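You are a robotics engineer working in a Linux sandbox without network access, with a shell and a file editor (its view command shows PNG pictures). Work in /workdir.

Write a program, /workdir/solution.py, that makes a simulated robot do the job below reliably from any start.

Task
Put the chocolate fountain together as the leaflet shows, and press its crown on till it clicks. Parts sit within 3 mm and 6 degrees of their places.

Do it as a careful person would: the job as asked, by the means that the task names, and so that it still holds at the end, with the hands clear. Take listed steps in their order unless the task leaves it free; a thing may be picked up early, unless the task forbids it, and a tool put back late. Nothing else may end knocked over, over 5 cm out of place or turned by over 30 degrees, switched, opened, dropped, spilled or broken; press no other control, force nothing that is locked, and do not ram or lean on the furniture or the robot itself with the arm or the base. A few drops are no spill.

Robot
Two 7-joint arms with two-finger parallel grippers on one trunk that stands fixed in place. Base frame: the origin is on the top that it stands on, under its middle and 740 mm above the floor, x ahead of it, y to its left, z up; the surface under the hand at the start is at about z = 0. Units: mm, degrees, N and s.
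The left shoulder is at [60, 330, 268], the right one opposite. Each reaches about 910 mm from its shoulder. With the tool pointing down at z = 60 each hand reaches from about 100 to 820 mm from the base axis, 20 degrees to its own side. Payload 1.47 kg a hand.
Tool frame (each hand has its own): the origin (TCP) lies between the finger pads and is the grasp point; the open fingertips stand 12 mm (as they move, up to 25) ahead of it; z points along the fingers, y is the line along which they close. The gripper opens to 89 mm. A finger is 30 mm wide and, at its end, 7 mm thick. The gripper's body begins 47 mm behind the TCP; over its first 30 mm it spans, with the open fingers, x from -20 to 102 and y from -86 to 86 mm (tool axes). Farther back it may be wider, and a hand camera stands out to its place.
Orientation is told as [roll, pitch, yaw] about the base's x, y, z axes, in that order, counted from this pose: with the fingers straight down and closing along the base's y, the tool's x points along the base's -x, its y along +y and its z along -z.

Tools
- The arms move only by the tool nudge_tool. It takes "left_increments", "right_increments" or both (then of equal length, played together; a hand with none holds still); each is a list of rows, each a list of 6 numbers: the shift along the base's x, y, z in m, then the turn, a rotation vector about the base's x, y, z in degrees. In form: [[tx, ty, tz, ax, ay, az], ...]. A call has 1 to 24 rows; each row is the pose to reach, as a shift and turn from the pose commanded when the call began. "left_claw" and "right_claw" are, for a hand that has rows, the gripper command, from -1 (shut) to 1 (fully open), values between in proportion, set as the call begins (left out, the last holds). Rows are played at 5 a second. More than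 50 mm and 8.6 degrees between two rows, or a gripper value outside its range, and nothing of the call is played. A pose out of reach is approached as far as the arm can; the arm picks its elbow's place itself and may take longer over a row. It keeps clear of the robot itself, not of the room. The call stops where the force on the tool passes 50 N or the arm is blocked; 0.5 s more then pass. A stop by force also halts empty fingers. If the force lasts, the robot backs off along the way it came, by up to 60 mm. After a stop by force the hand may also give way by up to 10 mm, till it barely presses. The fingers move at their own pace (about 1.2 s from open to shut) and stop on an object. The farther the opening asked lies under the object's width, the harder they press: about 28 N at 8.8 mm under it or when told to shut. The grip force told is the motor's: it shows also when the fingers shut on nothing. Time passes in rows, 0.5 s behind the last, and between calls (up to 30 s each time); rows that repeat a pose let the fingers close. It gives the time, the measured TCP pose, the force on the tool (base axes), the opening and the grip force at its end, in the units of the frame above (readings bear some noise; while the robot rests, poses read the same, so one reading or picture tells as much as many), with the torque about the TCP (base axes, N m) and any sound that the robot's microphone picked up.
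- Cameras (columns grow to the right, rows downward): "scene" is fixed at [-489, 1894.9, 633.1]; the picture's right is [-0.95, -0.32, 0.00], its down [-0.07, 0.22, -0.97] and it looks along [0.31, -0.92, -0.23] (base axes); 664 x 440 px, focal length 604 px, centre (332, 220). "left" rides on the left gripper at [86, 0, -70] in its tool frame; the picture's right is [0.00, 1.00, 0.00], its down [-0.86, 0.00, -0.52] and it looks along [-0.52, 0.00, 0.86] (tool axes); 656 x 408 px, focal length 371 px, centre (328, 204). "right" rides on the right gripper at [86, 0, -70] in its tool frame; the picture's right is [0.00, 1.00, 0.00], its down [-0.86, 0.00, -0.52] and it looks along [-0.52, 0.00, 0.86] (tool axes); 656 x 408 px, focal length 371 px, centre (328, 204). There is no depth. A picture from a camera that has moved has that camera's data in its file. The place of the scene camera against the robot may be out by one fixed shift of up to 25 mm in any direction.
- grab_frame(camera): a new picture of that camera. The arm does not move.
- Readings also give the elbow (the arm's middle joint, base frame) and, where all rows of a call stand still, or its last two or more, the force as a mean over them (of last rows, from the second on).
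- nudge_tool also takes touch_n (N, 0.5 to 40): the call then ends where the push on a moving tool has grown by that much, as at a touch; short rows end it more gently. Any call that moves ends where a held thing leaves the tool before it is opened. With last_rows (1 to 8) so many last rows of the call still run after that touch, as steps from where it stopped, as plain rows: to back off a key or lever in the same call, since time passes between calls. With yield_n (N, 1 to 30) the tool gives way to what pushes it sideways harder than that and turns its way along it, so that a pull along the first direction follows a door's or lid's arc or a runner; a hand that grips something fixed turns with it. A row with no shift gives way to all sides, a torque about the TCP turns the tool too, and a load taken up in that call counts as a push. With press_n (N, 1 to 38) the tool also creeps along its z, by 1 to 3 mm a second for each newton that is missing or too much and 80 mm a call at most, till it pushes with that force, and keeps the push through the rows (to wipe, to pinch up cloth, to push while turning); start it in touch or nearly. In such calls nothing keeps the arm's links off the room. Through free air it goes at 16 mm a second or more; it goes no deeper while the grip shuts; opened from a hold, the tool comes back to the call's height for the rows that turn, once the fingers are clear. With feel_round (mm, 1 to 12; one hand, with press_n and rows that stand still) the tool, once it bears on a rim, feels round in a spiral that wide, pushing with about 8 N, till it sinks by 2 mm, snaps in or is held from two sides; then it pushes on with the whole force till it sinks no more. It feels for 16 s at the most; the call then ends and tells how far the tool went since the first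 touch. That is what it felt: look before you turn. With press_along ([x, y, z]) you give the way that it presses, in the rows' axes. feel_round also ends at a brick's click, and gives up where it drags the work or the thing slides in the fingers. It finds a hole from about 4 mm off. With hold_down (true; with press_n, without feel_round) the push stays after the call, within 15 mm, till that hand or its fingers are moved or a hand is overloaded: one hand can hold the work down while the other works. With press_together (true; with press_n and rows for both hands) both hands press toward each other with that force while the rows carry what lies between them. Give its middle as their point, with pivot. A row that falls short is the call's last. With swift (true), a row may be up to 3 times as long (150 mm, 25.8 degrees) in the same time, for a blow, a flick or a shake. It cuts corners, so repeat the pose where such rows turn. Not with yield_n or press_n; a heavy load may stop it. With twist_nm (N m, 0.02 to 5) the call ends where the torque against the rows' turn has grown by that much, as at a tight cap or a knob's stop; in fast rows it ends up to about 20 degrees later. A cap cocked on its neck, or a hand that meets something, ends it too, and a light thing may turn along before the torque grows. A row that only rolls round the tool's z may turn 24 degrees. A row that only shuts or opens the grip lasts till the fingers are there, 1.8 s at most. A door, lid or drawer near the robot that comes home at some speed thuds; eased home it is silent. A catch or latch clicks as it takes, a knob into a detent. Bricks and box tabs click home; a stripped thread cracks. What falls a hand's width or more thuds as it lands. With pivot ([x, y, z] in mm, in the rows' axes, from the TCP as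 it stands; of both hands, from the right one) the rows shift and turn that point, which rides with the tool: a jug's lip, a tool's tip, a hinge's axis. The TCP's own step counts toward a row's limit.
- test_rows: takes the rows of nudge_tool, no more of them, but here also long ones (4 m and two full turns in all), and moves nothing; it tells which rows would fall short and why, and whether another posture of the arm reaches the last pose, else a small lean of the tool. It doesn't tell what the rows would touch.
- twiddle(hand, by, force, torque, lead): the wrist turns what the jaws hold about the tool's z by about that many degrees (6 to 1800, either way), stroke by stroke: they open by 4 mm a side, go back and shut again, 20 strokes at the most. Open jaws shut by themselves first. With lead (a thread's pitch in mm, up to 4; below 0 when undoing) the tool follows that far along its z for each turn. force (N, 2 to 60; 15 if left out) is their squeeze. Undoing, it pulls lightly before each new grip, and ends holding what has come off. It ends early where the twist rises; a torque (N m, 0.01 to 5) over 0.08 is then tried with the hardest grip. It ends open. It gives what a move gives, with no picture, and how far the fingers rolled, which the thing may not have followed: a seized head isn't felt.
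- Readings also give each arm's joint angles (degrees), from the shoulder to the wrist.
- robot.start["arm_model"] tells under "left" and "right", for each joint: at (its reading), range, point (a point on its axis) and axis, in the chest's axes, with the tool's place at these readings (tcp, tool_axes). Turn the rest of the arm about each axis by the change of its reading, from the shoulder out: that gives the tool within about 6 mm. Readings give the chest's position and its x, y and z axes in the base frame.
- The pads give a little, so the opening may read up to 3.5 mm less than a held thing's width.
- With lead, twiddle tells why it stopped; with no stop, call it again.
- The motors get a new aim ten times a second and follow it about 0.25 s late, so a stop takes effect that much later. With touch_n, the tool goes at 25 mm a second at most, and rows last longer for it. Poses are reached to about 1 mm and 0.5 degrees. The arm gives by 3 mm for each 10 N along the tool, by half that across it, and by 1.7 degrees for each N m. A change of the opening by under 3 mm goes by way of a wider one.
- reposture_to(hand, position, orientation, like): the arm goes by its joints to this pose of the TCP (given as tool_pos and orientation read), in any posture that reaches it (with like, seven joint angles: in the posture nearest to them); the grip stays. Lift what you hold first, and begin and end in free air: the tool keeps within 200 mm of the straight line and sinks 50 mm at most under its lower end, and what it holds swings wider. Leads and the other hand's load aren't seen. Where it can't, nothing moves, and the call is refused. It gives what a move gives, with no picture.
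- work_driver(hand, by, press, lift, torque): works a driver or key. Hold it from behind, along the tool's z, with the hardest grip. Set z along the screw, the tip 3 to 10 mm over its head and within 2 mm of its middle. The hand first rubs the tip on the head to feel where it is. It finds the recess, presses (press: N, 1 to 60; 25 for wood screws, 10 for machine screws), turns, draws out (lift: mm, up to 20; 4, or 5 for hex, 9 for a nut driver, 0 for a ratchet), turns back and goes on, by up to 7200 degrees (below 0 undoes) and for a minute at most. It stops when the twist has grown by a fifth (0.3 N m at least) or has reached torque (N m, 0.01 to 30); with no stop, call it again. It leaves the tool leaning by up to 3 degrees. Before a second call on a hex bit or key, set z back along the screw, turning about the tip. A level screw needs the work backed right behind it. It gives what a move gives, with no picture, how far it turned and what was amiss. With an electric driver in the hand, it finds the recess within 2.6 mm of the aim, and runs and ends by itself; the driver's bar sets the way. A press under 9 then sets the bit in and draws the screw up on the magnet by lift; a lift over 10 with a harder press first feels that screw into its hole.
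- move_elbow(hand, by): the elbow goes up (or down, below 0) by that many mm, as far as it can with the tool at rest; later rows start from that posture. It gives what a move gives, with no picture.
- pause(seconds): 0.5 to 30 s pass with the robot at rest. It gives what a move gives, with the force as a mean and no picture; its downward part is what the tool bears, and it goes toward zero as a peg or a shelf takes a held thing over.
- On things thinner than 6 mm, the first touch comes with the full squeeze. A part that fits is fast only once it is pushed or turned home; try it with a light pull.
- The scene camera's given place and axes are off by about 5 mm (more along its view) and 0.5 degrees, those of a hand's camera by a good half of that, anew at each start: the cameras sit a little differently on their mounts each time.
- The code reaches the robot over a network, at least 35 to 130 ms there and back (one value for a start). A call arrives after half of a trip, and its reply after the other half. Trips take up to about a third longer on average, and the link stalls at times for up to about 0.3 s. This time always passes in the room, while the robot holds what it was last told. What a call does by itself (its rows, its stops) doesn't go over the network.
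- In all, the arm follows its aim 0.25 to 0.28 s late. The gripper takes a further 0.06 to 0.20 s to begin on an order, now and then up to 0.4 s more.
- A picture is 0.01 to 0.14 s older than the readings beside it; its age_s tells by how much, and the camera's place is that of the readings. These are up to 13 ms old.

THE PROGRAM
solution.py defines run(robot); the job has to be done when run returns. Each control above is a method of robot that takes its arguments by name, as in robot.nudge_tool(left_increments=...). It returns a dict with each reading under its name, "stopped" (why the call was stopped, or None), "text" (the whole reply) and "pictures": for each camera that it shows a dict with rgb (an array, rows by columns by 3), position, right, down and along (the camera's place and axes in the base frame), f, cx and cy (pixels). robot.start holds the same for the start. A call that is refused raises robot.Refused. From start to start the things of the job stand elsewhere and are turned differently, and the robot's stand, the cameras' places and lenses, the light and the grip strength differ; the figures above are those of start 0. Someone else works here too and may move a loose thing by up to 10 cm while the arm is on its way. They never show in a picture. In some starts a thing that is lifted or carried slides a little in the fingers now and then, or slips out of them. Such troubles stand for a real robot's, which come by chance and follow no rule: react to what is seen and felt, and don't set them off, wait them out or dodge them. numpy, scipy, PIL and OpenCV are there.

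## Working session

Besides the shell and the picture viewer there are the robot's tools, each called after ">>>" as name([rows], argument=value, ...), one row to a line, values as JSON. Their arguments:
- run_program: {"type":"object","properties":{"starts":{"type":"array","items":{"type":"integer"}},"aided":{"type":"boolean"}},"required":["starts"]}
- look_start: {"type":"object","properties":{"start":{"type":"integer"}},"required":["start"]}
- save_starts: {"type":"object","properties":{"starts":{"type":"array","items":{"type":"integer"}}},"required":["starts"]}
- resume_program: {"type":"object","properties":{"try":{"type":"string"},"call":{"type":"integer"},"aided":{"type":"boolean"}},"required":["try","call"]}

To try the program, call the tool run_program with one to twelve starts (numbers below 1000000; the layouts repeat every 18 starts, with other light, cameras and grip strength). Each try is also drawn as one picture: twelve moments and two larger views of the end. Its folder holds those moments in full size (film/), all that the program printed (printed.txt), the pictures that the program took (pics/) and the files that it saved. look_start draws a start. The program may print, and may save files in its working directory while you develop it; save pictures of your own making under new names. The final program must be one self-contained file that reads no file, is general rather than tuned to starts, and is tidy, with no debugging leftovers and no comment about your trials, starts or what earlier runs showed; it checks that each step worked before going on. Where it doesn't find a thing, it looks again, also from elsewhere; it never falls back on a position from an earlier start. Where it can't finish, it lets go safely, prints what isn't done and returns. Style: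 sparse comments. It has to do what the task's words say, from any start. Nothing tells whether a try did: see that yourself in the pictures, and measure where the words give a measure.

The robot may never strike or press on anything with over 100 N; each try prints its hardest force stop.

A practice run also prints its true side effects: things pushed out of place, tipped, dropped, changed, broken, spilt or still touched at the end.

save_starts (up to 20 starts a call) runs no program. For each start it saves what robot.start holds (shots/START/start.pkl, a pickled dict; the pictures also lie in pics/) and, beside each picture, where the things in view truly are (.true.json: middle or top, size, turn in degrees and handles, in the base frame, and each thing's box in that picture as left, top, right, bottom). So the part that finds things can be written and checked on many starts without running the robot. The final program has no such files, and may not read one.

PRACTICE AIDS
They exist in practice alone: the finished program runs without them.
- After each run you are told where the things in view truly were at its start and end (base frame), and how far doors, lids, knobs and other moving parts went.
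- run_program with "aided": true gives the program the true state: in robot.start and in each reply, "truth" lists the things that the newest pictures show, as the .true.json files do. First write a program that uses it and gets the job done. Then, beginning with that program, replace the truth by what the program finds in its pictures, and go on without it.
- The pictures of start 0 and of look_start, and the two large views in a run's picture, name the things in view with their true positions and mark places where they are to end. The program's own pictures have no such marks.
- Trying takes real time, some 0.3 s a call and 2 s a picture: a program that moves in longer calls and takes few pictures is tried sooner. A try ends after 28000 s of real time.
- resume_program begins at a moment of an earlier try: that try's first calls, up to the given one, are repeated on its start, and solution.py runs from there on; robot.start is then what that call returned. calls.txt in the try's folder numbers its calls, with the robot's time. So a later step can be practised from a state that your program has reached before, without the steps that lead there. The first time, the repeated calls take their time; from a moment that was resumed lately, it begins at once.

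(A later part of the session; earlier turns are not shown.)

```bash
cd /workdir && cat dev/p3_vis.py dev/p4_cell.py
```

```text
# ------------------------------------------------------------------- parts

class Shape:
    """A solid of revolution: its section as (r, z) corners, and the rims that show as edges."""

    CELL = 0.25

    def __init__(self, section, rims, flight=None):
        self.section = np.array(section, float)
        self.rims = np.array(rims, float)
        self.flight = flight
        self.radius, self.height = self.section.max(0)
        solid = np.zeros((int(self.height / self.CELL) + 20, int(self.radius / self.CELL) + 20), "u1")
        cv2.fillPoly(solid, [np.round(self.section / self.CELL).astype("i4") + [0, 8]], 1)
        self.solid = cv2.erode(solid, np.ones((3, 3), "u1")).astype(bool)

    def hides(self, points, eye, skip=0.0):
        """Which points this body hides from the eye, all in its own frame."""
        ray = unit(eye - points)
        middle = ((UP * self.height / 2 - points) * ray).sum(1)
        size = np.hypot(self.radius, self.height / 2)
        run = middle[:, None] + np.arange(-size, size, 1.0)
        at = points[:, None] + run[..., None] * ray[:, None]
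        col = (np.hypot(at[..., 0], at[..., 1]) / self.CELL + 0.5).astype(int)
        row = (at[..., 2] / self.CELL + 8.5).astype(int)
        rows, cols = self.solid.shape
        inside = self.solid[np.clip(row, 0, rows - 1), np.minimum(col, cols - 1)]
        return (inside & (run > skip)).any(1)

    def edges(self, eye, spacing):
        """Points and tangents of the edges that the eye sees, in the body's frame."""
        points, tangents = [], []
        for r, z in self.rims:
            a = np.linspace(0, 2 * np.pi, max(12, int(2 * np.pi * r / spacing)), endpoint=False)
            points.append(np.c_[r * np.cos(a), r * np.sin(a), np.full(len(a), z)])
            tangents.append(np.c_[-np.sin(a), np.cos(a), 0 * a])
        for p, q in zip(self.section[:-1], self.section[1:]):
            (dr, dz), length = q - p, np.linalg.norm(q - p)
            if dz < 3 or length < 6:
                continue
            r, z = np.linspace(p, q, max(2, int(length / spacing)) + 2)[1:-1].T
            graze = (r[0] + dr / dz * (eye[2] - z[0])) / max(np.hypot(*eye[:2]), 1e-6)
            if abs(graze) < 0.9:
                for a in np.arctan2(eye[1], eye[0]) + np.arccos(graze) * np.array([1, -1]):
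                    points.append(np.c_[r * np.cos(a), r * np.sin(a), z])
                    tangents.append(np.tile([dr * np.cos(a), dr * np.sin(a), dz], (len(r), 1)))
        if self.flight:
            r, pitch, low, high = self.flight
            z = np.arange(low, high, spacing * pitch / (2 * np.pi * r))
            a = 2 * np.pi * (z - high) / pitch
            points.append(np.c_[r * np.cos(a), r * np.sin(a), z])
            tangents.append(np.c_[-np.sin(a), np.cos(a), np.full(len(z), pitch / (2 * np.pi * r))])
        points, tangents = np.vstack(points), unit(np.vstack(tangents))
        seen = ~self.hides(points, eye, 0.8)
        if self.flight:
            seen &= ~self.flight_hides(points, eye)
        return points[seen], tangents[seen]

    def flight_hides(self, points, eye):
        r, pitch, low, high = self.flight
        at = points[:, None] + np.arange(2, 120, 0.7)[:, None] * unit(eye - points)[:, None]
        over = wrap(at[..., 2] - high - np.arctan2(at[..., 1], at[..., 0]) * pitch / (2 * np.pi), pitch)
        return ((np.abs(over) < 1) & (np.hypot(at[..., 0], at[..., 1]) < r - 0.6)
                & (at[..., 2] > low) & (at[..., 2] < high)).any(1)


def tier_shape(radius, bore, knee, *creases):
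    collar = bore + 3
    return Shape([(radius - 2, 0), (radius, 0), knee, (collar, 23), (collar, 38), (bore, 38),
                  (bore, 16), (knee[0] - 3, knee[1] - 3)],
                 [(radius, 0), (collar - 0.1, 37.8), (bore, 38), (bore, 16), *creases])


SHAPES = {
    "base": Shape([(0, 0), (70, 0), (72, 4), (72, 28), (69, 44), (62, 56), (9, 56), (9, 72.5),
                   (7.5, 74), (4, 74), (4, 90), (0, 90)], [(62, 56), (70, 0), (9, 56), (7.5, 74)]),
    "basin": Shape([(9.5, 0), (60, 0), (76, 12), (86, 37), (84, 37), (74, 13), (59, 3), (13, 3),
                    (13, 18), (9.5, 18)], [(86, 37), (12.6, 18), (9.5, 18)]),
    "auger": Shape([(0, 0), (10, 0), (10, 18), (4.9, 18), (4.9, 146), (0, 146)],
                   [(4.7, 145.5), (10, 18), (10, 0)], flight=(12, 18, 22, 126)),
    "column": Shape([(14, 0), (26, 0), (26, 46), (23, 46), (23, 78), (20, 78), (20, 110), (17, 110),
                     (17, 146), (14, 146)],
                    [(16.6, 146), (14, 146), (20, 109), (23, 77), (26, 45), (26, 0)]),
    "large tier": tier_shape(64, 23.5, (55, 14)),
    "medium tier": tier_shape(52, 20.5, (44, 15)),
    "small tier": tier_shape(41, 17.5, (34.8, 16), (34.8, 16)),
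    "crown": Shape([(17.5, 0), (21, 0), (21, 18), (27, 28), (26, 28), (13.5, 14), (13.5, 10),
                    (17.5, 10)], [(27, 27.6), (13.5, 13.5), (21.3, 0)]),
}


def cover(part):
    """Spheres that hold the part."""
    radius, height = part.shape.radius, part.shape.height
    if radius < 30:
        ends = min(radius / 2, height / 3)
        return beads(part.at(ends), part.at(height - ends), radius + 2)
    a = np.linspace(0, 2 * np.pi, int(radius / 6), endpoint=False)
    ring = np.c_[np.cos(a), np.sin(a), 0 * a] * (radius - 17) + UP * 17
    return np.c_[part.point(np.vstack([ring, UP * 20])), np.full(len(a) + 1, 21)]


def drums(part):
    """Upright cylinders (x, y, r, top) that hold the part."""
    x, y, z = part.place
    if part.tilt > 8:
        return [(x, y, r, z + r) for x, y, z, r in cover(part)]
    if part.name == "base":
        return [(x, y, 72, z + 56), (x, y, 10, z + 90)]
    return [(x, y, part.shape.radius, z + part.shape.height)]


# ------------------------------------------------------------------ seeing

CAMERA = Pose((86, 0, -70), turn(1, -31.1) @ turn(2, 90))
MOUNT_SPREAD = np.array([2.5, 2.5, 4.0, 0.4, 0.4, 0.4])
# Straight edges of a fully open finger, in the tool frame.
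FINGER_EDGES = np.array([[(10, 44.4, 10.42), (-11, 44.4, 10.42)], [(-14.06, 44.4, 6), (-14.06, 44.4, -8)],
                         [(14, 48, 11.84), (14, 50.4, 11.84)], [(15, 52.18, 7), (15, 52.18, -5)],
                         [(15, 53.23, -10), (15, 53.23, -18)]])


def sample(image, uv):
    flat = uv.reshape(-1, 2).astype("f4")
    grid = np.resize(flat, (len(flat) // 1024 + 1, 1024, 2))
    out = cv2.remap(image, grid, None, cv2.INTER_LINEAR)
    return out.reshape(-1, *image.shape[2:])[:len(flat)].reshape(uv.shape[:-1] + image.shape[2:])


class Shot:
    """A picture. The mount is that camera's correction: a shift and a turn in its own axes."""

    def __init__(self, picture, tool, mount, robot_balls):
        self.rgb = np.asarray(picture["rgb"])
        self.tool, self.nominal = tool, tool @ CAMERA
        self.focal, self.centre = picture["f"], np.array([picture["cx"], picture["cy"]]) - 0.5
        self.mount, self.robot_balls = mount, robot_balls
        self.tone = cv2.GaussianBlur(np.log(self.rgb.astype("f4") + 25), None, 0.7)
        gx, gy = (cv2.Sobel(self.tone, cv2.CV_32F, *d) / 8 for d in ((1, 0), (0, 1)))
        xx, yy, xy = (gx * gx).mean(2), (gy * gy).mean(2), (gx * gy).mean(2)
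        self.grain = max(np.sqrt(np.median(xx + yy)), 0.004)
        # Edge directions as doubled angles, about one long on a clear edge.
        self.field = np.dstack([xx - yy, 2 * xy]) / (xx + yy + (2.5 * self.grain) ** 2)[..., None]
        self.field = self.field.astype("f4")

    def camera(self):
        return self.nominal.point(self.mount[:3]), self.nominal.axes @ from_vector(self.mount[3:])

    def project(self, points):
        eye, axes = self.camera()
        p = (points - eye) @ axes
        return self.centre + self.focal * p[..., :2] / np.maximum(p[..., 2:], 1e-3)

    def shows(self, points):
        """Which points lie in the picture and are not behind the robot."""
        eye = self.camera()[0]
        uv = self.project(points)
        seen = ((uv > 3) & (uv < np.array(self.rgb.shape[1::-1]) - 4)).all(-1)
        offset, radius = self.robot_balls[:, :3] - eye, self.robot_balls[:, 3]
        room = (offset ** 2).sum(1) - radius ** 2
        near = (room > 0) & (offset @ self.nominal.axes[:, 2] > 20)
        ray = points[seen] - eye
        along = unit(ray) @ offset[near].T
        seen[seen] = ~((along > np.sqrt(room[near]))
                       & (along < np.linalg.norm(ray, axis=1)[:, None] + radius[near])).any(1)
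        return seen

    def scale(self, point):
        """Millimetres per pixel at a point."""
        return np.linalg.norm(point - self.nominal.place) / self.focal

    def outline(self, part, others=(), pixels=4.0):
        """The part's visible edge points in its own frame, and their normals in the picture."""
        eye = self.camera()[0]
        points, tangents = part.shape.edges(part.local(eye), pixels * self.scale(part.middle))
        world = part.point(points)
        seen = self.shows(world)
        for other in others:
            near = seen & (np.linalg.norm(np.cross(unit(world - eye), other.middle - eye), axis=1)
                           < np.hypot(other.shape.radius, other.shape.height / 2))
            if other.name != part.name and near.any():
                seen[near] = ~other.shape.hides(other.local(world[near]), other.local(eye))
        return points[seen], self.normals(part, points[seen], tangents[seen])

    def fingers(self):
        """The outline of the open fingers, in the tool frame."""
        ends = np.concatenate([FINGER_EDGES, FINGER_EDGES * [1, -1, 1]])
        points = np.linspace(ends[:, 0], ends[:, 1], 12).reshape(-1, 3)
        return points, self.normals(self.tool, points, np.tile(unit(ends[:, 1] - ends[:, 0]), (12, 1)))

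    def normals(self, pose, points, tangents):
        along = self.project(pose.point(points + 0.2 * tangents)) - self.project(pose.point(points))
        return unit(along)[:, ::-1] * [-1, 1]

    def agreement(self, uv, normals):
        """How well edges at these pixels run as the normals say, from -1 to 1."""
        doubled = np.stack([normals[:, 0] ** 2 - normals[:, 1] ** 2, 2 * normals.prod(1)], -1)
        return (sample(self.field, uv) * doubled).sum(-1)

    def trace(self, uv, normals, reach):
        """Offsets along the normals to the nearest good edges, and the edges' weights."""
        offsets = np.arange(-reach - 1, reach + 1.01, 0.5)
        line = uv[:, None] + offsets[:, None] * normals[:, None]
        along = normals[:, None, ::-1] * [-1, 1]
        tone = sum(sample(self.tone, line + k * along) for k in (-1.5, 0, 1.5)) / 3
        step = np.sqrt(((tone[:, 2:] - tone[:, :-2]) ** 2).mean(2))
        peak = (step[:, 1:-1] >= step[:, 2:]) & (step[:, 1:-1] >= step[:, :-2])
        merit = peak * np.sqrt(step[:, 1:-1]) * np.exp(-(offsets[2:-2] / reach) ** 2)
        best, rows = merit.argmax(1), np.arange(len(uv))
        a, b, c = (step[rows, best + k] for k in range(3))
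        offset = offsets[best + 2] + 0.25 * (a - c) / np.minimum(a - 2 * b + c, -1e-9)
        fitting = np.maximum(self.agreement(uv + offset[:, None] * normals, normals), 0)
        return offset, (merit.max(1) > 0) * fitting


def grid(*spans):
    """All twists (shift, turn) on a grid; a span is a direction, a reach and a step."""
    twists = np.zeros((1, 6))
    for direction, reach, step in spans:
        line = np.arange(-int(reach / step), int(reach / step) + 1)[:, None] * step * direction
        twists = (twists[:, None] + line).reshape(-1, 6)
    return twists


def level_grid(reach, step):
    return grid((np.eye(6)[0], reach, step), (np.eye(6)[1], reach, step))


def search(shots, part, others, twists, pivot=0.0, any_phase=False):
    """The part moved by the twist that makes its edges agree best with the pictures."""
    spins = from_vector(twists[:, 3:]).transpose(0, 2, 1)
    best = -np.inf, part
    for phase in range(0, 360, 30) if any_phase and part.shape.flight else (0,):
        trial, total = part.moved(spin=part.axes[:, 2] * phase), np.zeros(len(twists))
        for shot in shots:
            points, normals = shot.outline(trial, others, 6.0)
            lever = trial.point(points) - trial.at(pivot)
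            for i in range(0, len(twists) if len(points) else 0, 2000):
                world = lever @ spins[i:i + 2000] + (trial.at(pivot) + twists[i:i + 2000, None, :3])
                total[i:i + 2000] += shot.agreement(shot.project(world), normals).sum(1)
        if total.max() > best[0]:
            twist = twists[total.argmax()]
            best = total.max(), trial.moved(twist[:3], twist[3:], pivot)
    return best[1]


class Tracing:
    """The edges of one part as found in one picture."""

    def __init__(self, shot, part, outline, reach):
        self.shot = shot
        self.points, self.normals = outline
        uv = shot.project(part.point(self.points))
        offset, self.weights = (shot.trace(uv, self.normals, reach) if len(uv)
                                else (np.zeros(0), np.zeros(0)))
        self.found = (uv * self.normals).sum(1) + offset

    def misses(self, part):
        return (self.shot.project(part.point(self.points)) * self.normals).sum(1) - self.found

    def support(self, part):
        return (self.weights * np.exp(-(self.misses(part) / 1.2) ** 2)).sum()


def solve(misses, weights, x, width):
    """Robust least squares for a nearly linear problem whose unknowns are of size one."""
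    miss = misses(x)
    slope = np.stack([(misses(x + 0.02 * e) - miss) / 0.02 for e in np.eye(len(x))], 1)
    step = np.zeros(len(x))
    for k in np.geomspace(3, 1, 10):
        # Neighbouring edge points err alike, so each counts as if it were two pixels unsure.
        w = weights / (1 + ((miss + slope @ step) / (k * width)) ** 2) / 4
        step = -np.linalg.solve(slope.T @ (slope * w[:, None]) + np.eye(len(x)),
                                slope.T @ (w * miss) + x)
    return x + step


def freedom(part, across=10.0, up=0.0, tilt=0.0):
    """The twists by which a part's pose is unsure."""
    rows = np.vstack([np.diag([across, across, up, 0, 0, 0]), np.c_[np.zeros((3, 3)), part.axes.T]
                      * [[tilt], [tilt], [20.0 if part.shape.flight else 0.0]]])
    return rows[rows.any(1)]


def fit(shots, part, others, twists, reaches=(3.0, 2.0, 1.5)):
    """Fits a part to pictures. Returns it, the share of its edges found, and their count."""
    def shifted(x):
        return part.moved(*np.split(x @ twists, 2), part.shape.height / 2)

    def misses(x):
        trial = shifted(x)
        return np.concatenate([t.misses(trial) for t in tracings])

    x = np.zeros(len(twists))
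    for reach in reaches:
        trial = shifted(x)
        tracings = [Tracing(shot, trial, shot.outline(trial, others), reach) for shot in shots]
        count = sum(len(t.points) for t in tracings)
        if count < 12:
            return part, 0.0, count
        x = solve(misses, np.concatenate([t.weights for t in tracings]), x, reach / 3)
    return shifted(x), sum(t.support(shifted(x)) for t in tracings) / count, count


def calibrate(shots, parts, reaches):
    """Fits the cameras' mounts, in place, to the open fingers and to parts in the pictures."""
    mounts = list({id(shot.mount): shot.mount for shot in shots}.values())
    twists = [freedom(part, up=0.3 if part.name == "base" else 2.0) for part in parts]
    cuts = np.cumsum([6] * len(mounts) + [len(t) for t in twists])

    def apply(x):
        pieces = np.split(x, cuts[:-1])
        for mount, piece in zip(mounts, pieces):
            mount[:] = piece * MOUNT_SPREAD
        return [part.moved(*np.split(piece @ t, 2))
                for part, t, piece in zip(parts, twists, pieces[len(mounts):])]

    def misses(x):
        poses = apply(x) + [shot.tool for shot in shots]
        return np.concatenate([tracing.misses(poses[i]) for i, tracing in tracings])

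    x = np.r_[np.ravel(mounts / MOUNT_SPREAD), np.zeros(cuts[-1] - 6 * len(mounts))]
    for reach in reaches:
        placed = apply(x)
        tracings = [(i, Tracing(shot, part, shot.outline(part, placed), reach))
                    for i, part in enumerate(placed) for shot in shots]
        tracings += [(len(parts) + i, Tracing(shot, shot.tool, shot.fingers(), reach))
                     for i, shot in enumerate(shots)]
        weights = [t.weights * (1 if i < len(parts) else 4) for i, t in tracings]
        x = solve(misses, np.concatenate(weights), x, reach / 3)
    return apply(x)


# ------------------------------------------------------------------- robot

YAWS = range(0, 360, 15)


def other(hand):
    return HANDS[hand == "left"]


def viewpoints(point, distances, leans, yaws=YAWS):
    """Tool poses whose camera looks at the point."""
    facing = [attitude(yaw, lean) for yaw in yaws for lean in leans]
    return [Pose(point - axes @ CAMERA.at(d), axes) for axes in facing for d in distances]


def strain(a, b):
    """How hard the way from one posture to another is; most so if the wrist has to flip."""
    return np.abs(a - b).max(-1) / 150 + 5.0 * (a[..., 5] * b[..., 5] < 0)


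def ranked(postures, costs, count=6):
    """The cheapest postures that differ clearly from each other."""
    best = []
    for i in np.argsort(costs):
        if len(best) == count or not np.isfinite(costs[i]):
            break
        if all(np.abs(postures[i] - q).max() > 20 for q in best):
            best.append(postures[i])
    return best


class Cell:
    """The robot, and what it knows of the bench."""

    def __init__(self, robot):
        self.robot, self.reading = robot, robot.start
        self.arms = {hand: Arm(hand, robot.start) for hand in HANDS}
        self.mounts = {hand: np.zeros(6) for hand in HANDS}
        self.sightings = {hand: [] for hand in HANDS}
        self.loads = {}
        self.parts = {}
        self.spots = set()
        self.clicked = False
        self.rng = np.random.default_rng(0)

    def tool(self, hand):
        angles = Rotation.from_euler("xyz", self.reading[hand + "_orientation"], degrees=True)
        return Pose(self.reading[hand + "_tool_pos"], angles.as_matrix() @ TOOL_DOWN)

    def joints(self, hand):
        return np.array(self.reading[hand + "_joint angles"], float)

    def gap(self, hand):
        return self.reading[hand + "_finger_gap"]

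    def held(self, hand):
        return self.tool(hand) @ self.loads[hand]

    def things(self):
        return [*self.parts.values(), *(self.held(hand) for hand in self.loads)]

    def on_tool(self, hand):
        balls = hand_balls(self.gap(hand))
        return np.vstack([balls, cover(self.loads[hand])]) if hand in self.loads else balls

    def balls(self, hand, postures=None, on_tool=None):
        centres, radii = self.arms[hand].balls(self.joints(hand) if postures is None else postures,
                                               self.on_tool(hand) if on_tool is None else on_tool)
        return np.c_[centres.reshape(-1, 3), np.tile(radii, len(centres))]

    def space(self, hand, gap=None, near=(), alone=False):
        """The room for an arm as it is; or, with a gap, for its bare hand at work on some parts."""
        standing = [(*drum, name in near) for name, part in self.parts.items()
                    for drum in drums(part)]
        if not self.parts:
            standing.append((0, 0, 2000, 120, 0))
        self.spots |= {tuple(part.middle[:2].round(-1)) for part in self.parts.values()}
        others = self.balls(other(hand))
        return Space(self.arms[hand], self.on_tool(hand) if gap is None else hand_balls(gap),
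                     standing, others[:(LINK_OF_BALL == 0).sum()] if alone else others,
                     self.spots)

    def call(self, control, **arguments):
        """Runs a control, and tells why it was stopped, if it was."""
        self.reading = getattr(self.robot, control)(**arguments)
        for sound in re.findall(r"snap|click|pop", "".join(re.findall("heard.*", self.reading["text"]))):
            self.clicked = sound != "pop"
        for hand, load in list(self.loads.items()):
            if self.gap(hand) < GRIPS[load.name].width * 0.6 - 1:
                del self.loads[hand]
                raise Trouble(f"the {load.name} slipped out of the fingers")
        return self.reading["stopped"]

    def nudge(self, hand, rows, **options):
        rows = [[*(row[:3] / 1000).tolist(), *row[3:].tolist()] for row in np.array(rows, float)]
        return self.call("nudge_tool", **{hand + "_increments": rows}, **options)

    def glide(self, hand, goal, pace=25.0, touch=None):
        """Moves the tool straight to a pose, pace mm a row. Tells whether a touch ended it."""
        while True:
            tool = self.tool(hand)
            way = np.r_[goal.place - tool.place, to_vector(goal.axes @ tool.axes.T)]
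            count = int(max(np.linalg.norm(way[:3]) / pace, np.linalg.norm(way[3:]) / 5)) + 1
            rows = [way * k / count for k in range(1, min(count, 23) + 1)]
            if self.nudge(hand, rows + rows[-1:], **({"touch_n": touch} if touch else {})):
                if touch:
                    return True
                raise Trouble(f"the {hand} hand was stopped")
            if np.linalg.norm(self.tool(hand).place - tool.place - rows[-1][:3]) > 7:
                raise Trouble(f"the {hand} hand fell short")
            if count <= 23:
                return False

    def rise(self, hand, by, pace=25.0):
        self.glide(hand, self.tool(hand).moved(UP * by), pace)

    def back_off(self, hand):
        """Lifts a hand straight up till it is clear of the parts, as far as its arm allows."""
        arm, space, tool, q, by = self.arms[hand], self.space(hand), self.tool(hand), self.joints(hand), 0
        while by < 240 and space.gaps(q)[0, [0, 3]].min() < 25:
            q = arm.follow(q, tool.place + UP * (by + 20), tool.axes, 1)[0, 0]
            if arm.slack(q) < 5:
                break
            by += 20
        if by:
            self.rise(hand, by, 12)

    def set_fingers(self, hand, gap):
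        self.nudge(hand, np.zeros((7, 6)), **{hand + "_claw": min(gap / 44.5 - 1, 1.0)})

    def look(self, hand):
        picture = self.robot.grab_frame(camera=hand)["pictures"][hand]
        robot = [self.balls(h, on_tool=hand_balls(self.gap(h))) for h in HANDS]
        return Shot(picture, self.tool(hand), self.mounts[hand], np.vstack(robot + [MAST]))

    def postures(self, hand, poses):
        return np.vstack([self.arms[hand].postures(pose.place, pose.axes, 12.0) for pose in poses])

    def effort(self, hand, postures):
        return strain(postures, self.joints(hand)) * (1.0 if hand in self.loads else 0.5)

    def travel(self, hand, postures, costs):
        """Takes an arm to the cheapest of the postures that it finds a way to."""
        goals = ranked(postures, costs + self.effort(hand, postures))
        for tilt, goal in itertools.product((25, 110) if hand in self.loads else (180,), goals):
            route = self.space(hand).route(self.joints(hand), goal, self.rng, tilt)
            try:
                for q in route or ():
                    place, axes = self.arms[hand].tool(q)
                    angles = Rotation.from_matrix(axes[0] @ TOOL_DOWN).as_euler("xyz", degrees=True)
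                    if self.call("reposture_to", hand=hand, position=place[0].tolist(),
                                 orientation=angles.tolist(), like=q.tolist()):
                        raise Trouble(f"the {hand} arm was stopped on its way")
            except self.robot.Refused:
                continue
            if route:
                return
        raise Trouble(f"the {hand} arm finds no way")

    def go(self, hand, poses):
        """Takes the tool to any of the poses, with the other arm making room if it must."""
        postures = self.postures(hand, poses)
        costs = self.space(hand, alone=True).cost(postures)
        self.arrive(hand, postures, costs)

    def arrive(self, hand, postures, costs, passing=None):
        if not np.isfinite(costs).any():
            raise Trouble(f"the {hand} hand cannot get there")
        best = np.argmin(costs + self.effort(hand, postures))
        needed = self.balls(hand, postures[best] if passing is None else passing[best])
        if self.crowding(other(hand), None, needed)[0] > 0.5:
            self.park(other(hand), needed)
        costs = costs + 0.5 * self.space(hand).cost(postures)
        try:
            self.travel(hand, postures, costs)
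        except Trouble:
            if self.reading["stopped"]:
                raise
            self.park(other(hand), np.vstack([needed, self.balls(hand)]))
            self.travel(hand, postures, costs)

    def crowding(self, hand, postures, needed):
        """How much an arm, in these postures, is in the way of some spheres."""
        centres, radii = self.arms[hand].balls(self.joints(hand) if postures is None else postures,
                                               self.on_tool(hand))
        moving = np.r_[LINK_OF_BALL, np.ones(len(radii) - len(LINK_OF_BALL))] > 0
        gaps = np.concatenate([apart(c[:, moving], radii[moving], needed[::2, :3], needed[::2, 3])
                               for c in np.array_split(centres, len(centres) // 100 + 1)])
        return (np.maximum(130 - gaps, 0) / 60) ** 2

    def park(self, hand, needed, poses=None):
        """Takes an arm out of the way of some spheres."""
        side = 1 if hand == "left" else -1
        facing = self.loads[hand].axes.T if hand in self.loads else attitude(0, -15)
        poses = poses or [Pose((x, side * y, z), turn(2, yaw) @ facing) for yaw in YAWS[::3]
                          for x, y, z in ((330, 340, 380), (360, 200, 420), (260, 520, 380),
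                                          (280, 300, 520))]
        postures = self.postures(hand, poses)
        costs = self.space(hand).cost(postures)
        postures, costs = postures[np.argsort(costs)[:300]], np.sort(costs)[:300]
        self.travel(hand, postures, costs + 2 * self.crowding(hand, postures, needed))

    def entries(self, hand, poses, depth, space, twist=False):
        """Postures from which the tool can go straight down by depth to one of the poses,
        their costs, and the postures passed."""
        arm = self.arms[hand]
        low = self.postures(hand, poses)
        costs = space.cost(low)
        low = low[np.argsort(costs)[:min(100, np.isfinite(costs).sum())]]
        if not len(low):
            return low, np.zeros(0), low
        place, axes = arm.tool(low)
        way = np.concatenate([low[:, None], arm.follow(low, place + UP * depth, axes)], 1)
        high = way[:, -1]
        # Joints that turn fast for the tool's way mark a posture that is close to singular.
        haste = np.abs(np.diff(way, axis=1)).max((1, 2)) * (way.shape[1] - 1) / depth
        for angle in (-60, 60) if twist else ():
            way = np.concatenate([way, arm.follow(low, place, turn(2, angle) @ axes, 3)], 1)
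        costs = space.cost(way.reshape(-1, 7)).reshape(len(low), -1).mean(1)
        return high, costs + (np.maximum(haste - 0.2, 0) / 0.15) ** 2, way[:, ::2]
```

```bash
cd /workdir && cat dev/p5_job.py dev/x_log.py dev/x_aid.py
```

```text
# --------------------------------------------------------------------- job

class Grip:
    """How a part is held and fitted. A hold is a lean, a point on the pads (tool x, and mm behind
    the fingertips) and that point's height on the part. Heights of the part's foot over the bench:
    hover (clear of the fountain), tight (where the close fit begins) and seat."""

    def __init__(self, width, holds, hover, tight, seat):
        self.width, self.holds = width, holds
        self.hover, self.tight, self.seat = hover, tight, seat
        self.opening = width + 26

    def tools(self, part, hold):
        """The tool poses, all round the part, that take it by this hold."""
        lean, x, inset, height = hold
        pad = np.array([x, 0, tip_reach(self.width) - inset])
        return [part @ Pose(UP * height - axes @ pad, axes)
                for axes in (attitude(yaw, lean) for yaw in YAWS)]


# Leaning, the hand lets the column pass between its palm and its camera.
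COLLAR_HOLD = (-42, -6, 2, 31)
GRIPS = {
    "basin": Grip(26, [(0, 0, 0, 5.5)], 170, 90, 56),
    "auger": Grip(10, [(0, 0, 0, 128.5)], 125, 90, 74),
    "column": Grip(34, [(0, 0, 0, 115), (-30, -2, 14, 133)], 255, 200, 60),
    "large tier": Grip(53, [COLLAR_HOLD], 245, 106, 90),
    "medium tier": Grip(47, [COLLAR_HOLD], 245, 150, 122),
    "small tier": Grip(41, [COLLAR_HOLD], 245, 190, 152),
    "crown": Grip(54, [(-44, -7, 9, 27.5)], 255, 206, 197),
}
SURVEY = [("right", 300, -330, (150, 165, 180, 195, 210)), ("left", 250, 100, (75, 90, 105, 120)),
          ("left", 300, 350, (165, 180, 195, 210)), ("right", 250, -110, (240, 255, 270, 285))]
APPROACH = 80.0
SURE = 0.35
PROBES = [(0, 0), (0, 0)] + [(r * np.cos(a), r * np.sin(a)) for r, n in ((1.4, 4), (2.6, 6))
                             for a in np.linspace(0, 2 * np.pi, n, endpoint=False) + r]


class Job(Cell):
    def __init__(self, robot):
        super().__init__(robot)
        self.stack = ["base"]
        self.shares = {}
        self.measured = False

    def spot(self, shots, part, reach):
        """Measures a standing part that is near where it was; None if it is not there."""
        step = 1.5 * min(shot.scale(part.middle) for shot in shots)
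        others = self.things()
        found = search(shots, part, others, level_grid(reach, max(step, reach / 30)),
                       any_phase=True)
        found, share, count = fit(shots, found, others, freedom(part, up=2.0, tilt=1.0))
        return found if share > SURE and count > 30 else None

    def watch(self, hand, name, reach=25.0):
        """Looks at a part till it is seen to stand still. Returns the last picture."""
        seen = None
        for _ in range(8):
            shot = self.look(hand)
            before, seen = seen, self.spot([shot], self.parts[name], reach)
            if seen:
                self.parts[name] = seen
                if before and np.linalg.norm(seen.middle - before.middle) < 1:
                    return shot
            elif not self.find([shot], [name]) and not before and _ > 1:
                break
            self.call("pause", seconds=0.5)
        del self.parts[name]
        raise Trouble(f"the {name} is not where it was")

    def learn(self, hand, name, shots):
        """Refines a camera's mount, and the part, by close pictures of a part that stood still."""
        sighting = Sighting(self.parts[name], shots, self.things())
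        self.sightings[hand].append(sighting)
        calibrate(self.mounts[hand], self.sightings[hand], (4.0, 2.5, 1.5))
        self.parts[name] = sighting.part

    # Taking a part

    def centre(self):
        return self.parts[self.stack[-1]].place * [1, 1, 0]

    def seat_entries(self, hand, load):
        grip = GRIPS[load.name]
        seats = [Pose(self.centre() + UP * grip.seat, turn(2, yaw)) @ load.inverse() for yaw in YAWS]
        return self.entries(hand, seats, grip.hover - grip.seat,
                            self.space(hand, grip.opening, self.stack, alone=True),
                            twist=load.name == "auger")

    def reach_for(self, name):
        """Brings the best suited hand over a part. Returns the hand and its hold on the part."""
        part, grip = self.parts[name], GRIPS[name]
        if part.tilt < 2:
            part = Pose(part.place, None, name)
        choices = []
        for hand, (rank, hold) in itertools.product(HANDS, enumerate(grip.holds)):
            tools = grip.tools(part, hold)
            high, costs, passing = self.entries(hand, tools, APPROACH,
                                                self.space(hand, grip.opening, [name], alone=True))
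            if np.isfinite(costs).any():
                over, placing, _ = self.seat_entries(hand, tools[0].inverse() @ part)
                costs = costs + (placing + 0.5 * strain(high[:, None], over)).min(1, initial=np.inf)
                across = max(part.place[1] * (-1 if hand == "left" else 1), 0) / 150
                choices.append((costs.min() + rank + across, hand, hold, (high, costs, passing)))
        cost, hand, hold, taking = min(choices, key=lambda c: c[0], default=(np.inf,) * 4)
        if not np.isfinite(cost):
            raise Trouble(f"no hand can take the {name} to the fountain")
        self.arrive(hand, *taking)
        self.set_fingers(hand, grip.opening)
        return hand, hold

    def grasp_pose(self, hand, name, hold):
        """The tool pose for a hold that is nearest to the tool's attitude."""
        part = self.parts[name]
        part = Pose(part.place, None, name) if part.tilt < 2 else part
        facing = part.axes.T @ self.tool(hand).axes[:, 1]
        yaw = np.degrees(np.arctan2(-facing[0], facing[1]))
        return GRIPS[name].tools(part.moved(spin=part.axes[:, 2] * yaw), hold)[0]

    def take(self, name):
        grip = GRIPS[name]
        for _ in range(4):
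            planned = self.parts[name].middle
            hand, hold = self.reach_for(name)
            high = self.watch(hand, name)
            if np.linalg.norm(self.parts[name].middle - planned) < 15:
                break
        else:
            raise Trouble(f"the {name} does not stay put")
        seen = self.parts[name].middle
        goal = self.grasp_pose(hand, name, hold)
        self.glide(hand, goal.moved(UP * 40), 12)
        low = self.watch(hand, name)
        if np.linalg.norm(self.parts[name].middle - seen) > 5:
            raise Trouble(f"the {name} has moved")
        if len(self.sightings[hand]) < 16:
            self.learn(hand, name, [high, low])
        goal = self.grasp_pose(hand, name, hold)
        if self.glide(hand, goal, 4, touch=5):
            if np.linalg.norm(self.tool(hand).place - goal.place) > 4:
                raise Trouble(f"the fingers met something on the way to the {name}")
            self.rise(hand, 1.0)
        there = self.spot([self.look(hand)], self.parts[name], 8)
        if there and np.linalg.norm(there.middle - self.parts[name].middle) > 5:
            raise Trouble(f"the {name} has moved")
        self.set_fingers(hand, 0)
        if abs(self.gap(hand) - grip.width) > 4:
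            self.set_fingers(hand, grip.opening)
            raise Trouble(f"the fingers missed the {name}")
        self.loads[hand] = self.tool(hand).inverse() @ self.parts.pop(name)
        self.shares[hand] = 1.0
        self.check_load(hand, self.look(hand))
        self.rise(hand, APPROACH, 12)
        return hand

    def check_load(self, hand, shot):
        """Measures how the part sits in the fingers."""
        part, others = self.held(hand), list(self.parts.values())
        twists = freedom(part, across=3.0, up=3.0, tilt=2.0)
        found, share, _ = fit([shot], part, others, twists)
        if share < 0.8 * self.shares[hand]:
            x, y, _ = shot.tool.axes.T
            none, level = np.zeros(3), np.cross(y, part.axes[:, 2])
            pivot = part.local(shot.tool.at(15))[2]
            slid = search([shot], part, others, grid((np.r_[level, none], 4, 0.8),
                                                     (np.r_[part.axes[:, 2], none], 14, 1.0),
                                                     (np.r_[none, y], 9, 1.0)), pivot)
            slid, better, _ = fit([shot], slid, others, twists)
            if better > share + 0.08:
                found, share = slid, better
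        if share > SURE:
            self.loads[hand], self.shares[hand] = shot.tool.inverse() @ found, share

    # Fitting a part

    def carry(self, hand, centre, height, pace=25.0, touch=None):
        """Moves the held part, upright, to a height over a point."""
        part = self.held(hand)
        upright = part.moved(spin=unit(np.cross(part.axes[:, 2], UP)) * part.tilt)
        goal = Pose(centre + UP * height, upright.axes) @ self.loads[hand].inverse()
        return self.glide(hand, goal, pace, touch)

    def shift_stack(self, part):
        """Notes where a part of the fountain has been seen; the others go with it."""
        shift = (part.place - self.parts[part.name].place) * [1, 1, 0]
        for name in self.stack:
            self.parts[name] = self.parts[name].moved(shift)

    def inspect_base(self, hand):
        """Measures the base from two sides with a free hand."""
        shots, yaws = [], YAWS
        for distance, leans in ((230, (-31, -15)), (150, (-31, -15))):
            seen = self.parts["base"].place
            self.go(hand, viewpoints(self.parts["base"].at(70), [distance], leans, yaws))
            shots.append(self.watch(hand, "base"))
            facing = self.tool(hand).axes[:, 1]
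            yaw = np.degrees(np.arctan2(-facing[0], facing[1]))
            yaws = [y for y in YAWS if abs(wrap(y - yaw)) > 55]
        if np.linalg.norm(self.parts["base"].place - seen) > 6:
            raise Trouble("the base has moved")
        self.learn(hand, "base", shots)
        self.measured = True

    def bring(self, hand):
        """Brings the held part over the fountain."""
        postures, costs, passing = self.seat_entries(hand, self.loads[hand])
        if self.loads[hand].name == "basin" and np.isfinite(costs).any():
            needed = self.balls(hand, passing[np.argmin(costs + self.effort(hand, postures))])
            self.park(other(hand), needed, viewpoints(self.parts["base"].at(40), (330, 420), (10, 25)))
        self.arrive(hand, postures, costs, passing)

    def aim(self, hand):
        """Measures the held part and the fountain under it, and lines the two up."""
        name = self.loads[hand].name
        for _ in range(5):
            shot = self.look(hand)
            self.check_load(hand, shot)
            if name == "basin":
                seen = self.spot([self.look(other(hand))], self.parts["base"], 12)
                if not seen or np.linalg.norm((seen.place - self.centre())[:2]) > 4:
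                    self.measured = False
                    raise Trouble("the base has moved")
            else:
                mark = self.parts["column" if "column" in self.stack else "basin"]
                others = self.things()
                seen, share, _ = max((fit([shot], guess, others, freedom(mark)) for guess in (
                    mark, search([shot], mark, others, level_grid(14, 0.7)))), key=lambda f: f[1])
                if share < SURE:
                    raise Trouble("the fountain has moved")
                self.shift_stack(seen)
            part = self.held(hand)
            if np.linalg.norm((part.place - self.centre())[:2]) < 2 and part.tilt < 1.5:
                return
            self.carry(hand, self.centre(), GRIPS[name].hover - 10, 6)
        raise Trouble(f"the {name} cannot be lined up")

    def foot(self, hand):
        return self.held(hand).place[2]

    def insert(self, hand):
        name = self.loads[hand].name
        grip = GRIPS[name]
        for count, probe in enumerate(PROBES):
            self.aim(hand)
            centre = self.centre() + (*probe, 0)
            if name == "auger":
                self.swivel(hand, 55 if count % 2 else -55)
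            if not self.carry(hand, centre, grip.tight + 8, 5, touch=4):
                self.carry(hand, centre, grip.seat - 4, 2 if grip.tight - grip.seat < 40 else 4, touch=3)
            if name == "auger" and self.foot(hand) < grip.tight + 2:
                self.engage(hand, -1 if count % 2 else 1)
            if self.foot(hand) < grip.seat + 4.5:
                return
            self.rise(hand, grip.hover - 10 - self.foot(hand), 10)
        raise Trouble(f"the {name} does not go on")

    def swivel(self, hand, angle, pace=5.0, **options):
        """Turns the held part about its upright axis."""
        pivot = self.held(hand).place - self.tool(hand).place
        count = int(abs(angle) / pace) + 1
        rows = [(0, 0, 0, 0, 0, angle * k / count) for k in range(1, count + 1)]
        return self.nudge(hand, rows, pivot=pivot.tolist(), **options)

    def engage(self, hand, way):
        """Turns the auger on the drive till its socket takes the square, and lowers it."""
        grip = GRIPS["auger"]
        for _ in range(2):
            if self.swivel(hand, way * 55, 3.0, press_n=4, twist_nm=0.08):
                break
        if self.foot(hand) < grip.tight - 5:
            self.swivel(hand, -way * 8, 3.0)
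            self.glide(hand, self.tool(hand).moved(UP * (grip.seat - 4 - self.foot(hand))), 2, touch=3)

    def release(self, hand):
        part = self.held(hand)
        del self.loads[hand]
        self.parts[part.name] = part
        self.set_fingers(hand, GRIPS[part.name].opening)
        top = max(p.at(p.shape.height)[2] for p in [part] + [self.parts[n] for n in self.stack])
        self.rise(hand, top + 60 - self.tool(hand).place[2], 15)

    def add(self, name):
        hand = next(iter(self.loads), None)
        if not self.measured:
            self.inspect_base(other(hand) if hand else HANDS[int(self.parts["base"].place[1] < 60)])
        hand = hand or self.take(name)
        self.bring(hand)
        self.insert(hand)
        if name == "crown" and not self.clicked:
            self.glide(hand, self.tool(hand).moved(-5 * UP), 0.7, touch=10)
        self.release(hand)
        seen = self.spot([self.look(hand)], self.parts[name], 4)
        self.parts[name] = Pose(self.centre() + UP * GRIPS[name].seat, self.parts[name].axes, name)
        self.stack.append(name)

    def survey(self):
        shots = {hand: [] for hand in HANDS}
        for hand, side in zip(HANDS, (1, -1)):
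            self.set_fingers(hand, 89)
        for hand, x, y, yaws in SURVEY:
            self.go(hand, viewpoints(np.array([x, y, 0.0]), [440], [-31], yaws))
            shots[hand].append(self.look(hand))
        self.find(sum(shots.values(), []), list(SHAPES))
        for hand in HANDS:
            for part in self.parts.values():
                showing = [s for s in shots[hand] if s.shows(part.middle[None])[0]]
                if showing:
                    self.sightings[hand].append(Sighting(part, showing, self.things()))
            calibrate(self.mounts[hand], self.sightings[hand], (6.0, 4.0, 3.0, 2.0, 1.5))
        for name, part in self.parts.items():
            self.parts[name] = self.spot(sum(shots.values(), []), part, 5) or part

    def assemble(self):
        self.survey()
        for name in GRIPS:
            for attempt in range(5):
                try:
                    missing = [n for n in ("base", name) if n not in [p.name for p in self.things()]]
                    if missing:
                        self.hunt(missing)
                    self.add(name)
                    break
                except Trouble as trouble:
                    print(f"{name}: {trouble}")
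                    for hand in HANDS:
                        self.back_off(hand)
            else:
                raise Trouble(f"the {name} could not be fitted")


def run(robot):
    job = Job(robot)
    try:
        job.assemble()
    except Trouble as trouble:
        print(f"Not done: {trouble}.")


import pickle,time,sys
np.set_printoptions(precision=1,suppress=True,linewidth=200)
TRUTH={}
def _true(n):
    for k,t in TRUTH.items():
        if n in k and 'tray' not in k: return t
def _tp(n):
    t=_true(n); return None if t is None else (t['centre'],t['tilt'],t['yaw'])
_D=[0]; _N=[0]
def _fmt(a):
    if isinstance(a,Pose): return f'{a.name or ""}{a.place.round(1).tolist()}t{a.tilt:.1f}'
    if isinstance(a,(str,int,bool)) or a is None: return str(a)
    if isinstance(a,float): return f'{a:.1f}'
    if isinstance(a,np.ndarray) and a.size<4: return str(a.round(1).tolist())
    return '.'
def _wrap(cls,name):
    f=getattr(cls,name)
    def g(self,*a,**k):
        print('  '*_D[0]+f'[{self.reading["time"]:.0f}] {name}('+','.join(_fmt(x) for x in a)+')'); _D[0]+=1; t0=time.process_time()
        try: return f(self,*a,**k)
        finally:
            _D[0]-=1
            if time.process_time()-t0>4 and _D[0]>0: print('  '*_D[0]+f'  ({name} cpu {time.process_time()-t0:.1f})')
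    setattr(cls,name,g)
for _n in 'survey add take reach_for watch learn inspect_base bring aim insert engage release back_off park hunt press_crown set_down'.split():
    if hasattr(Job,_n): _wrap(Job,_n)
_call=Cell.call
def call(self,control,**k):
    old=self.reading
    try: return _call(self,control,**k)
    except self.robot.Refused as e: print('REFUSED',e); raise
    finally:
        r=self.reading
        if r is not old and control!='pause':
            h=k.get('hand') or ('left' if 'left_increments' in k else 'right')
            ex=' | '.join(l for l in r['text'].split('chest axes')[1].split('\n')[1:] if not l.startswith('stopped'))
            st=(r['stopped'] or '').replace('the force on the tool changed by as much as was asked','TOUCH').split('; the commanded')[0]
            print('  '*_D[0]+f'{control[:3]} {h[0]}',r[h+'_tool_pos'],r[h+'_orientation'],'F',r[h+'_ft_force'],'gap',r[h+'_finger_gap'],
                  (np.round(r[h+'_joint angles']).astype(int).tolist() if control[0]=='r' else ''),(f'foot {self.held(h).place.round(1)}' if h in self.loads else ''),('Tz %.2f'%r[h+'_wrist_torque'][2] if 'pivot' in k else ''),st,ex)
Cell.call=call
_look=Cell.look
def look(self,hand):
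    grab=self.robot.grab_frame; box={}
    class R:
        def grab_frame(_,**k): box['o']=grab(**k); return box['o']
    real=self.robot; self.robot=R()
    try: shot=_look(self,hand)
    finally: self.robot=real
    now={t['name']:t for t in box['o'].get('truth') or []}; TRUTH.update(now); _N[0]+=1; shot.n=_N[0]
    tag=sys._getframe(1).f_code.co_name
    pickle.dump(dict(box['o']['pictures'][hand],cam=hand,truth=dict(TRUTH),fresh=list(now),read={k:v for k,v in self.reading.items() if k not in('pictures','truth')},mount=self.mounts[hand].copy(),
        things=[(p.name,p.place,p.axes) for p in self.things()],held=[l.name for l in self.loads.values()]),open('%03d_%s.pkl'%(_N[0],tag),'wb'))
    return shot
Cell.look=look
_fit=fit
def fit(shots,part,*a,**k):
    o=_fit(shots,part,*a,**k); t=_true(part.name); tag=sys._getframe(1).f_code.co_name
    if tag in ('spot','check_load','aim','seated'):
        print('  '*_D[0]+f'~{tag} #{shots[-1].n}',_fmt(o[0]),f'share {o[1]:.2f} n {o[2]}',*(('err',o[0].middle-t['centre'],'tilt',t['tilt'],'yaw',t['yaw']) if t else ()))
    return o
_cal=calibrate
def calibrate(mount,*a):
    _cal(mount,*a); print('  '*_D[0]+'mount',[round(float(v),2) for v in mount])
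calibrate

def _find(self,shots,names):
    ok=True
    for n in names:
        t=_true(n)
        if t is None: print('no truth',n); ok=False; continue
        print('AID',n,t)
        if t['tilt']>10: raise SystemExit('tipped')
        p=Pose([*t['centre'][:2],t['centre'][2]-SHAPES[n].height/2],None,n)
        self.parts[n]=search(shots,p,[],level_grid(3,1),any_phase=True) if n=='auger' else p
    return ok
def _hunt(self,names):
    o=self.robot.grab_frame(camera='scene'); TRUTH.update({t['name']:t for t in o['truth']})
    self.find([self.look('left')],names)
Job.find=_find; Job.hunt=_hunt
```

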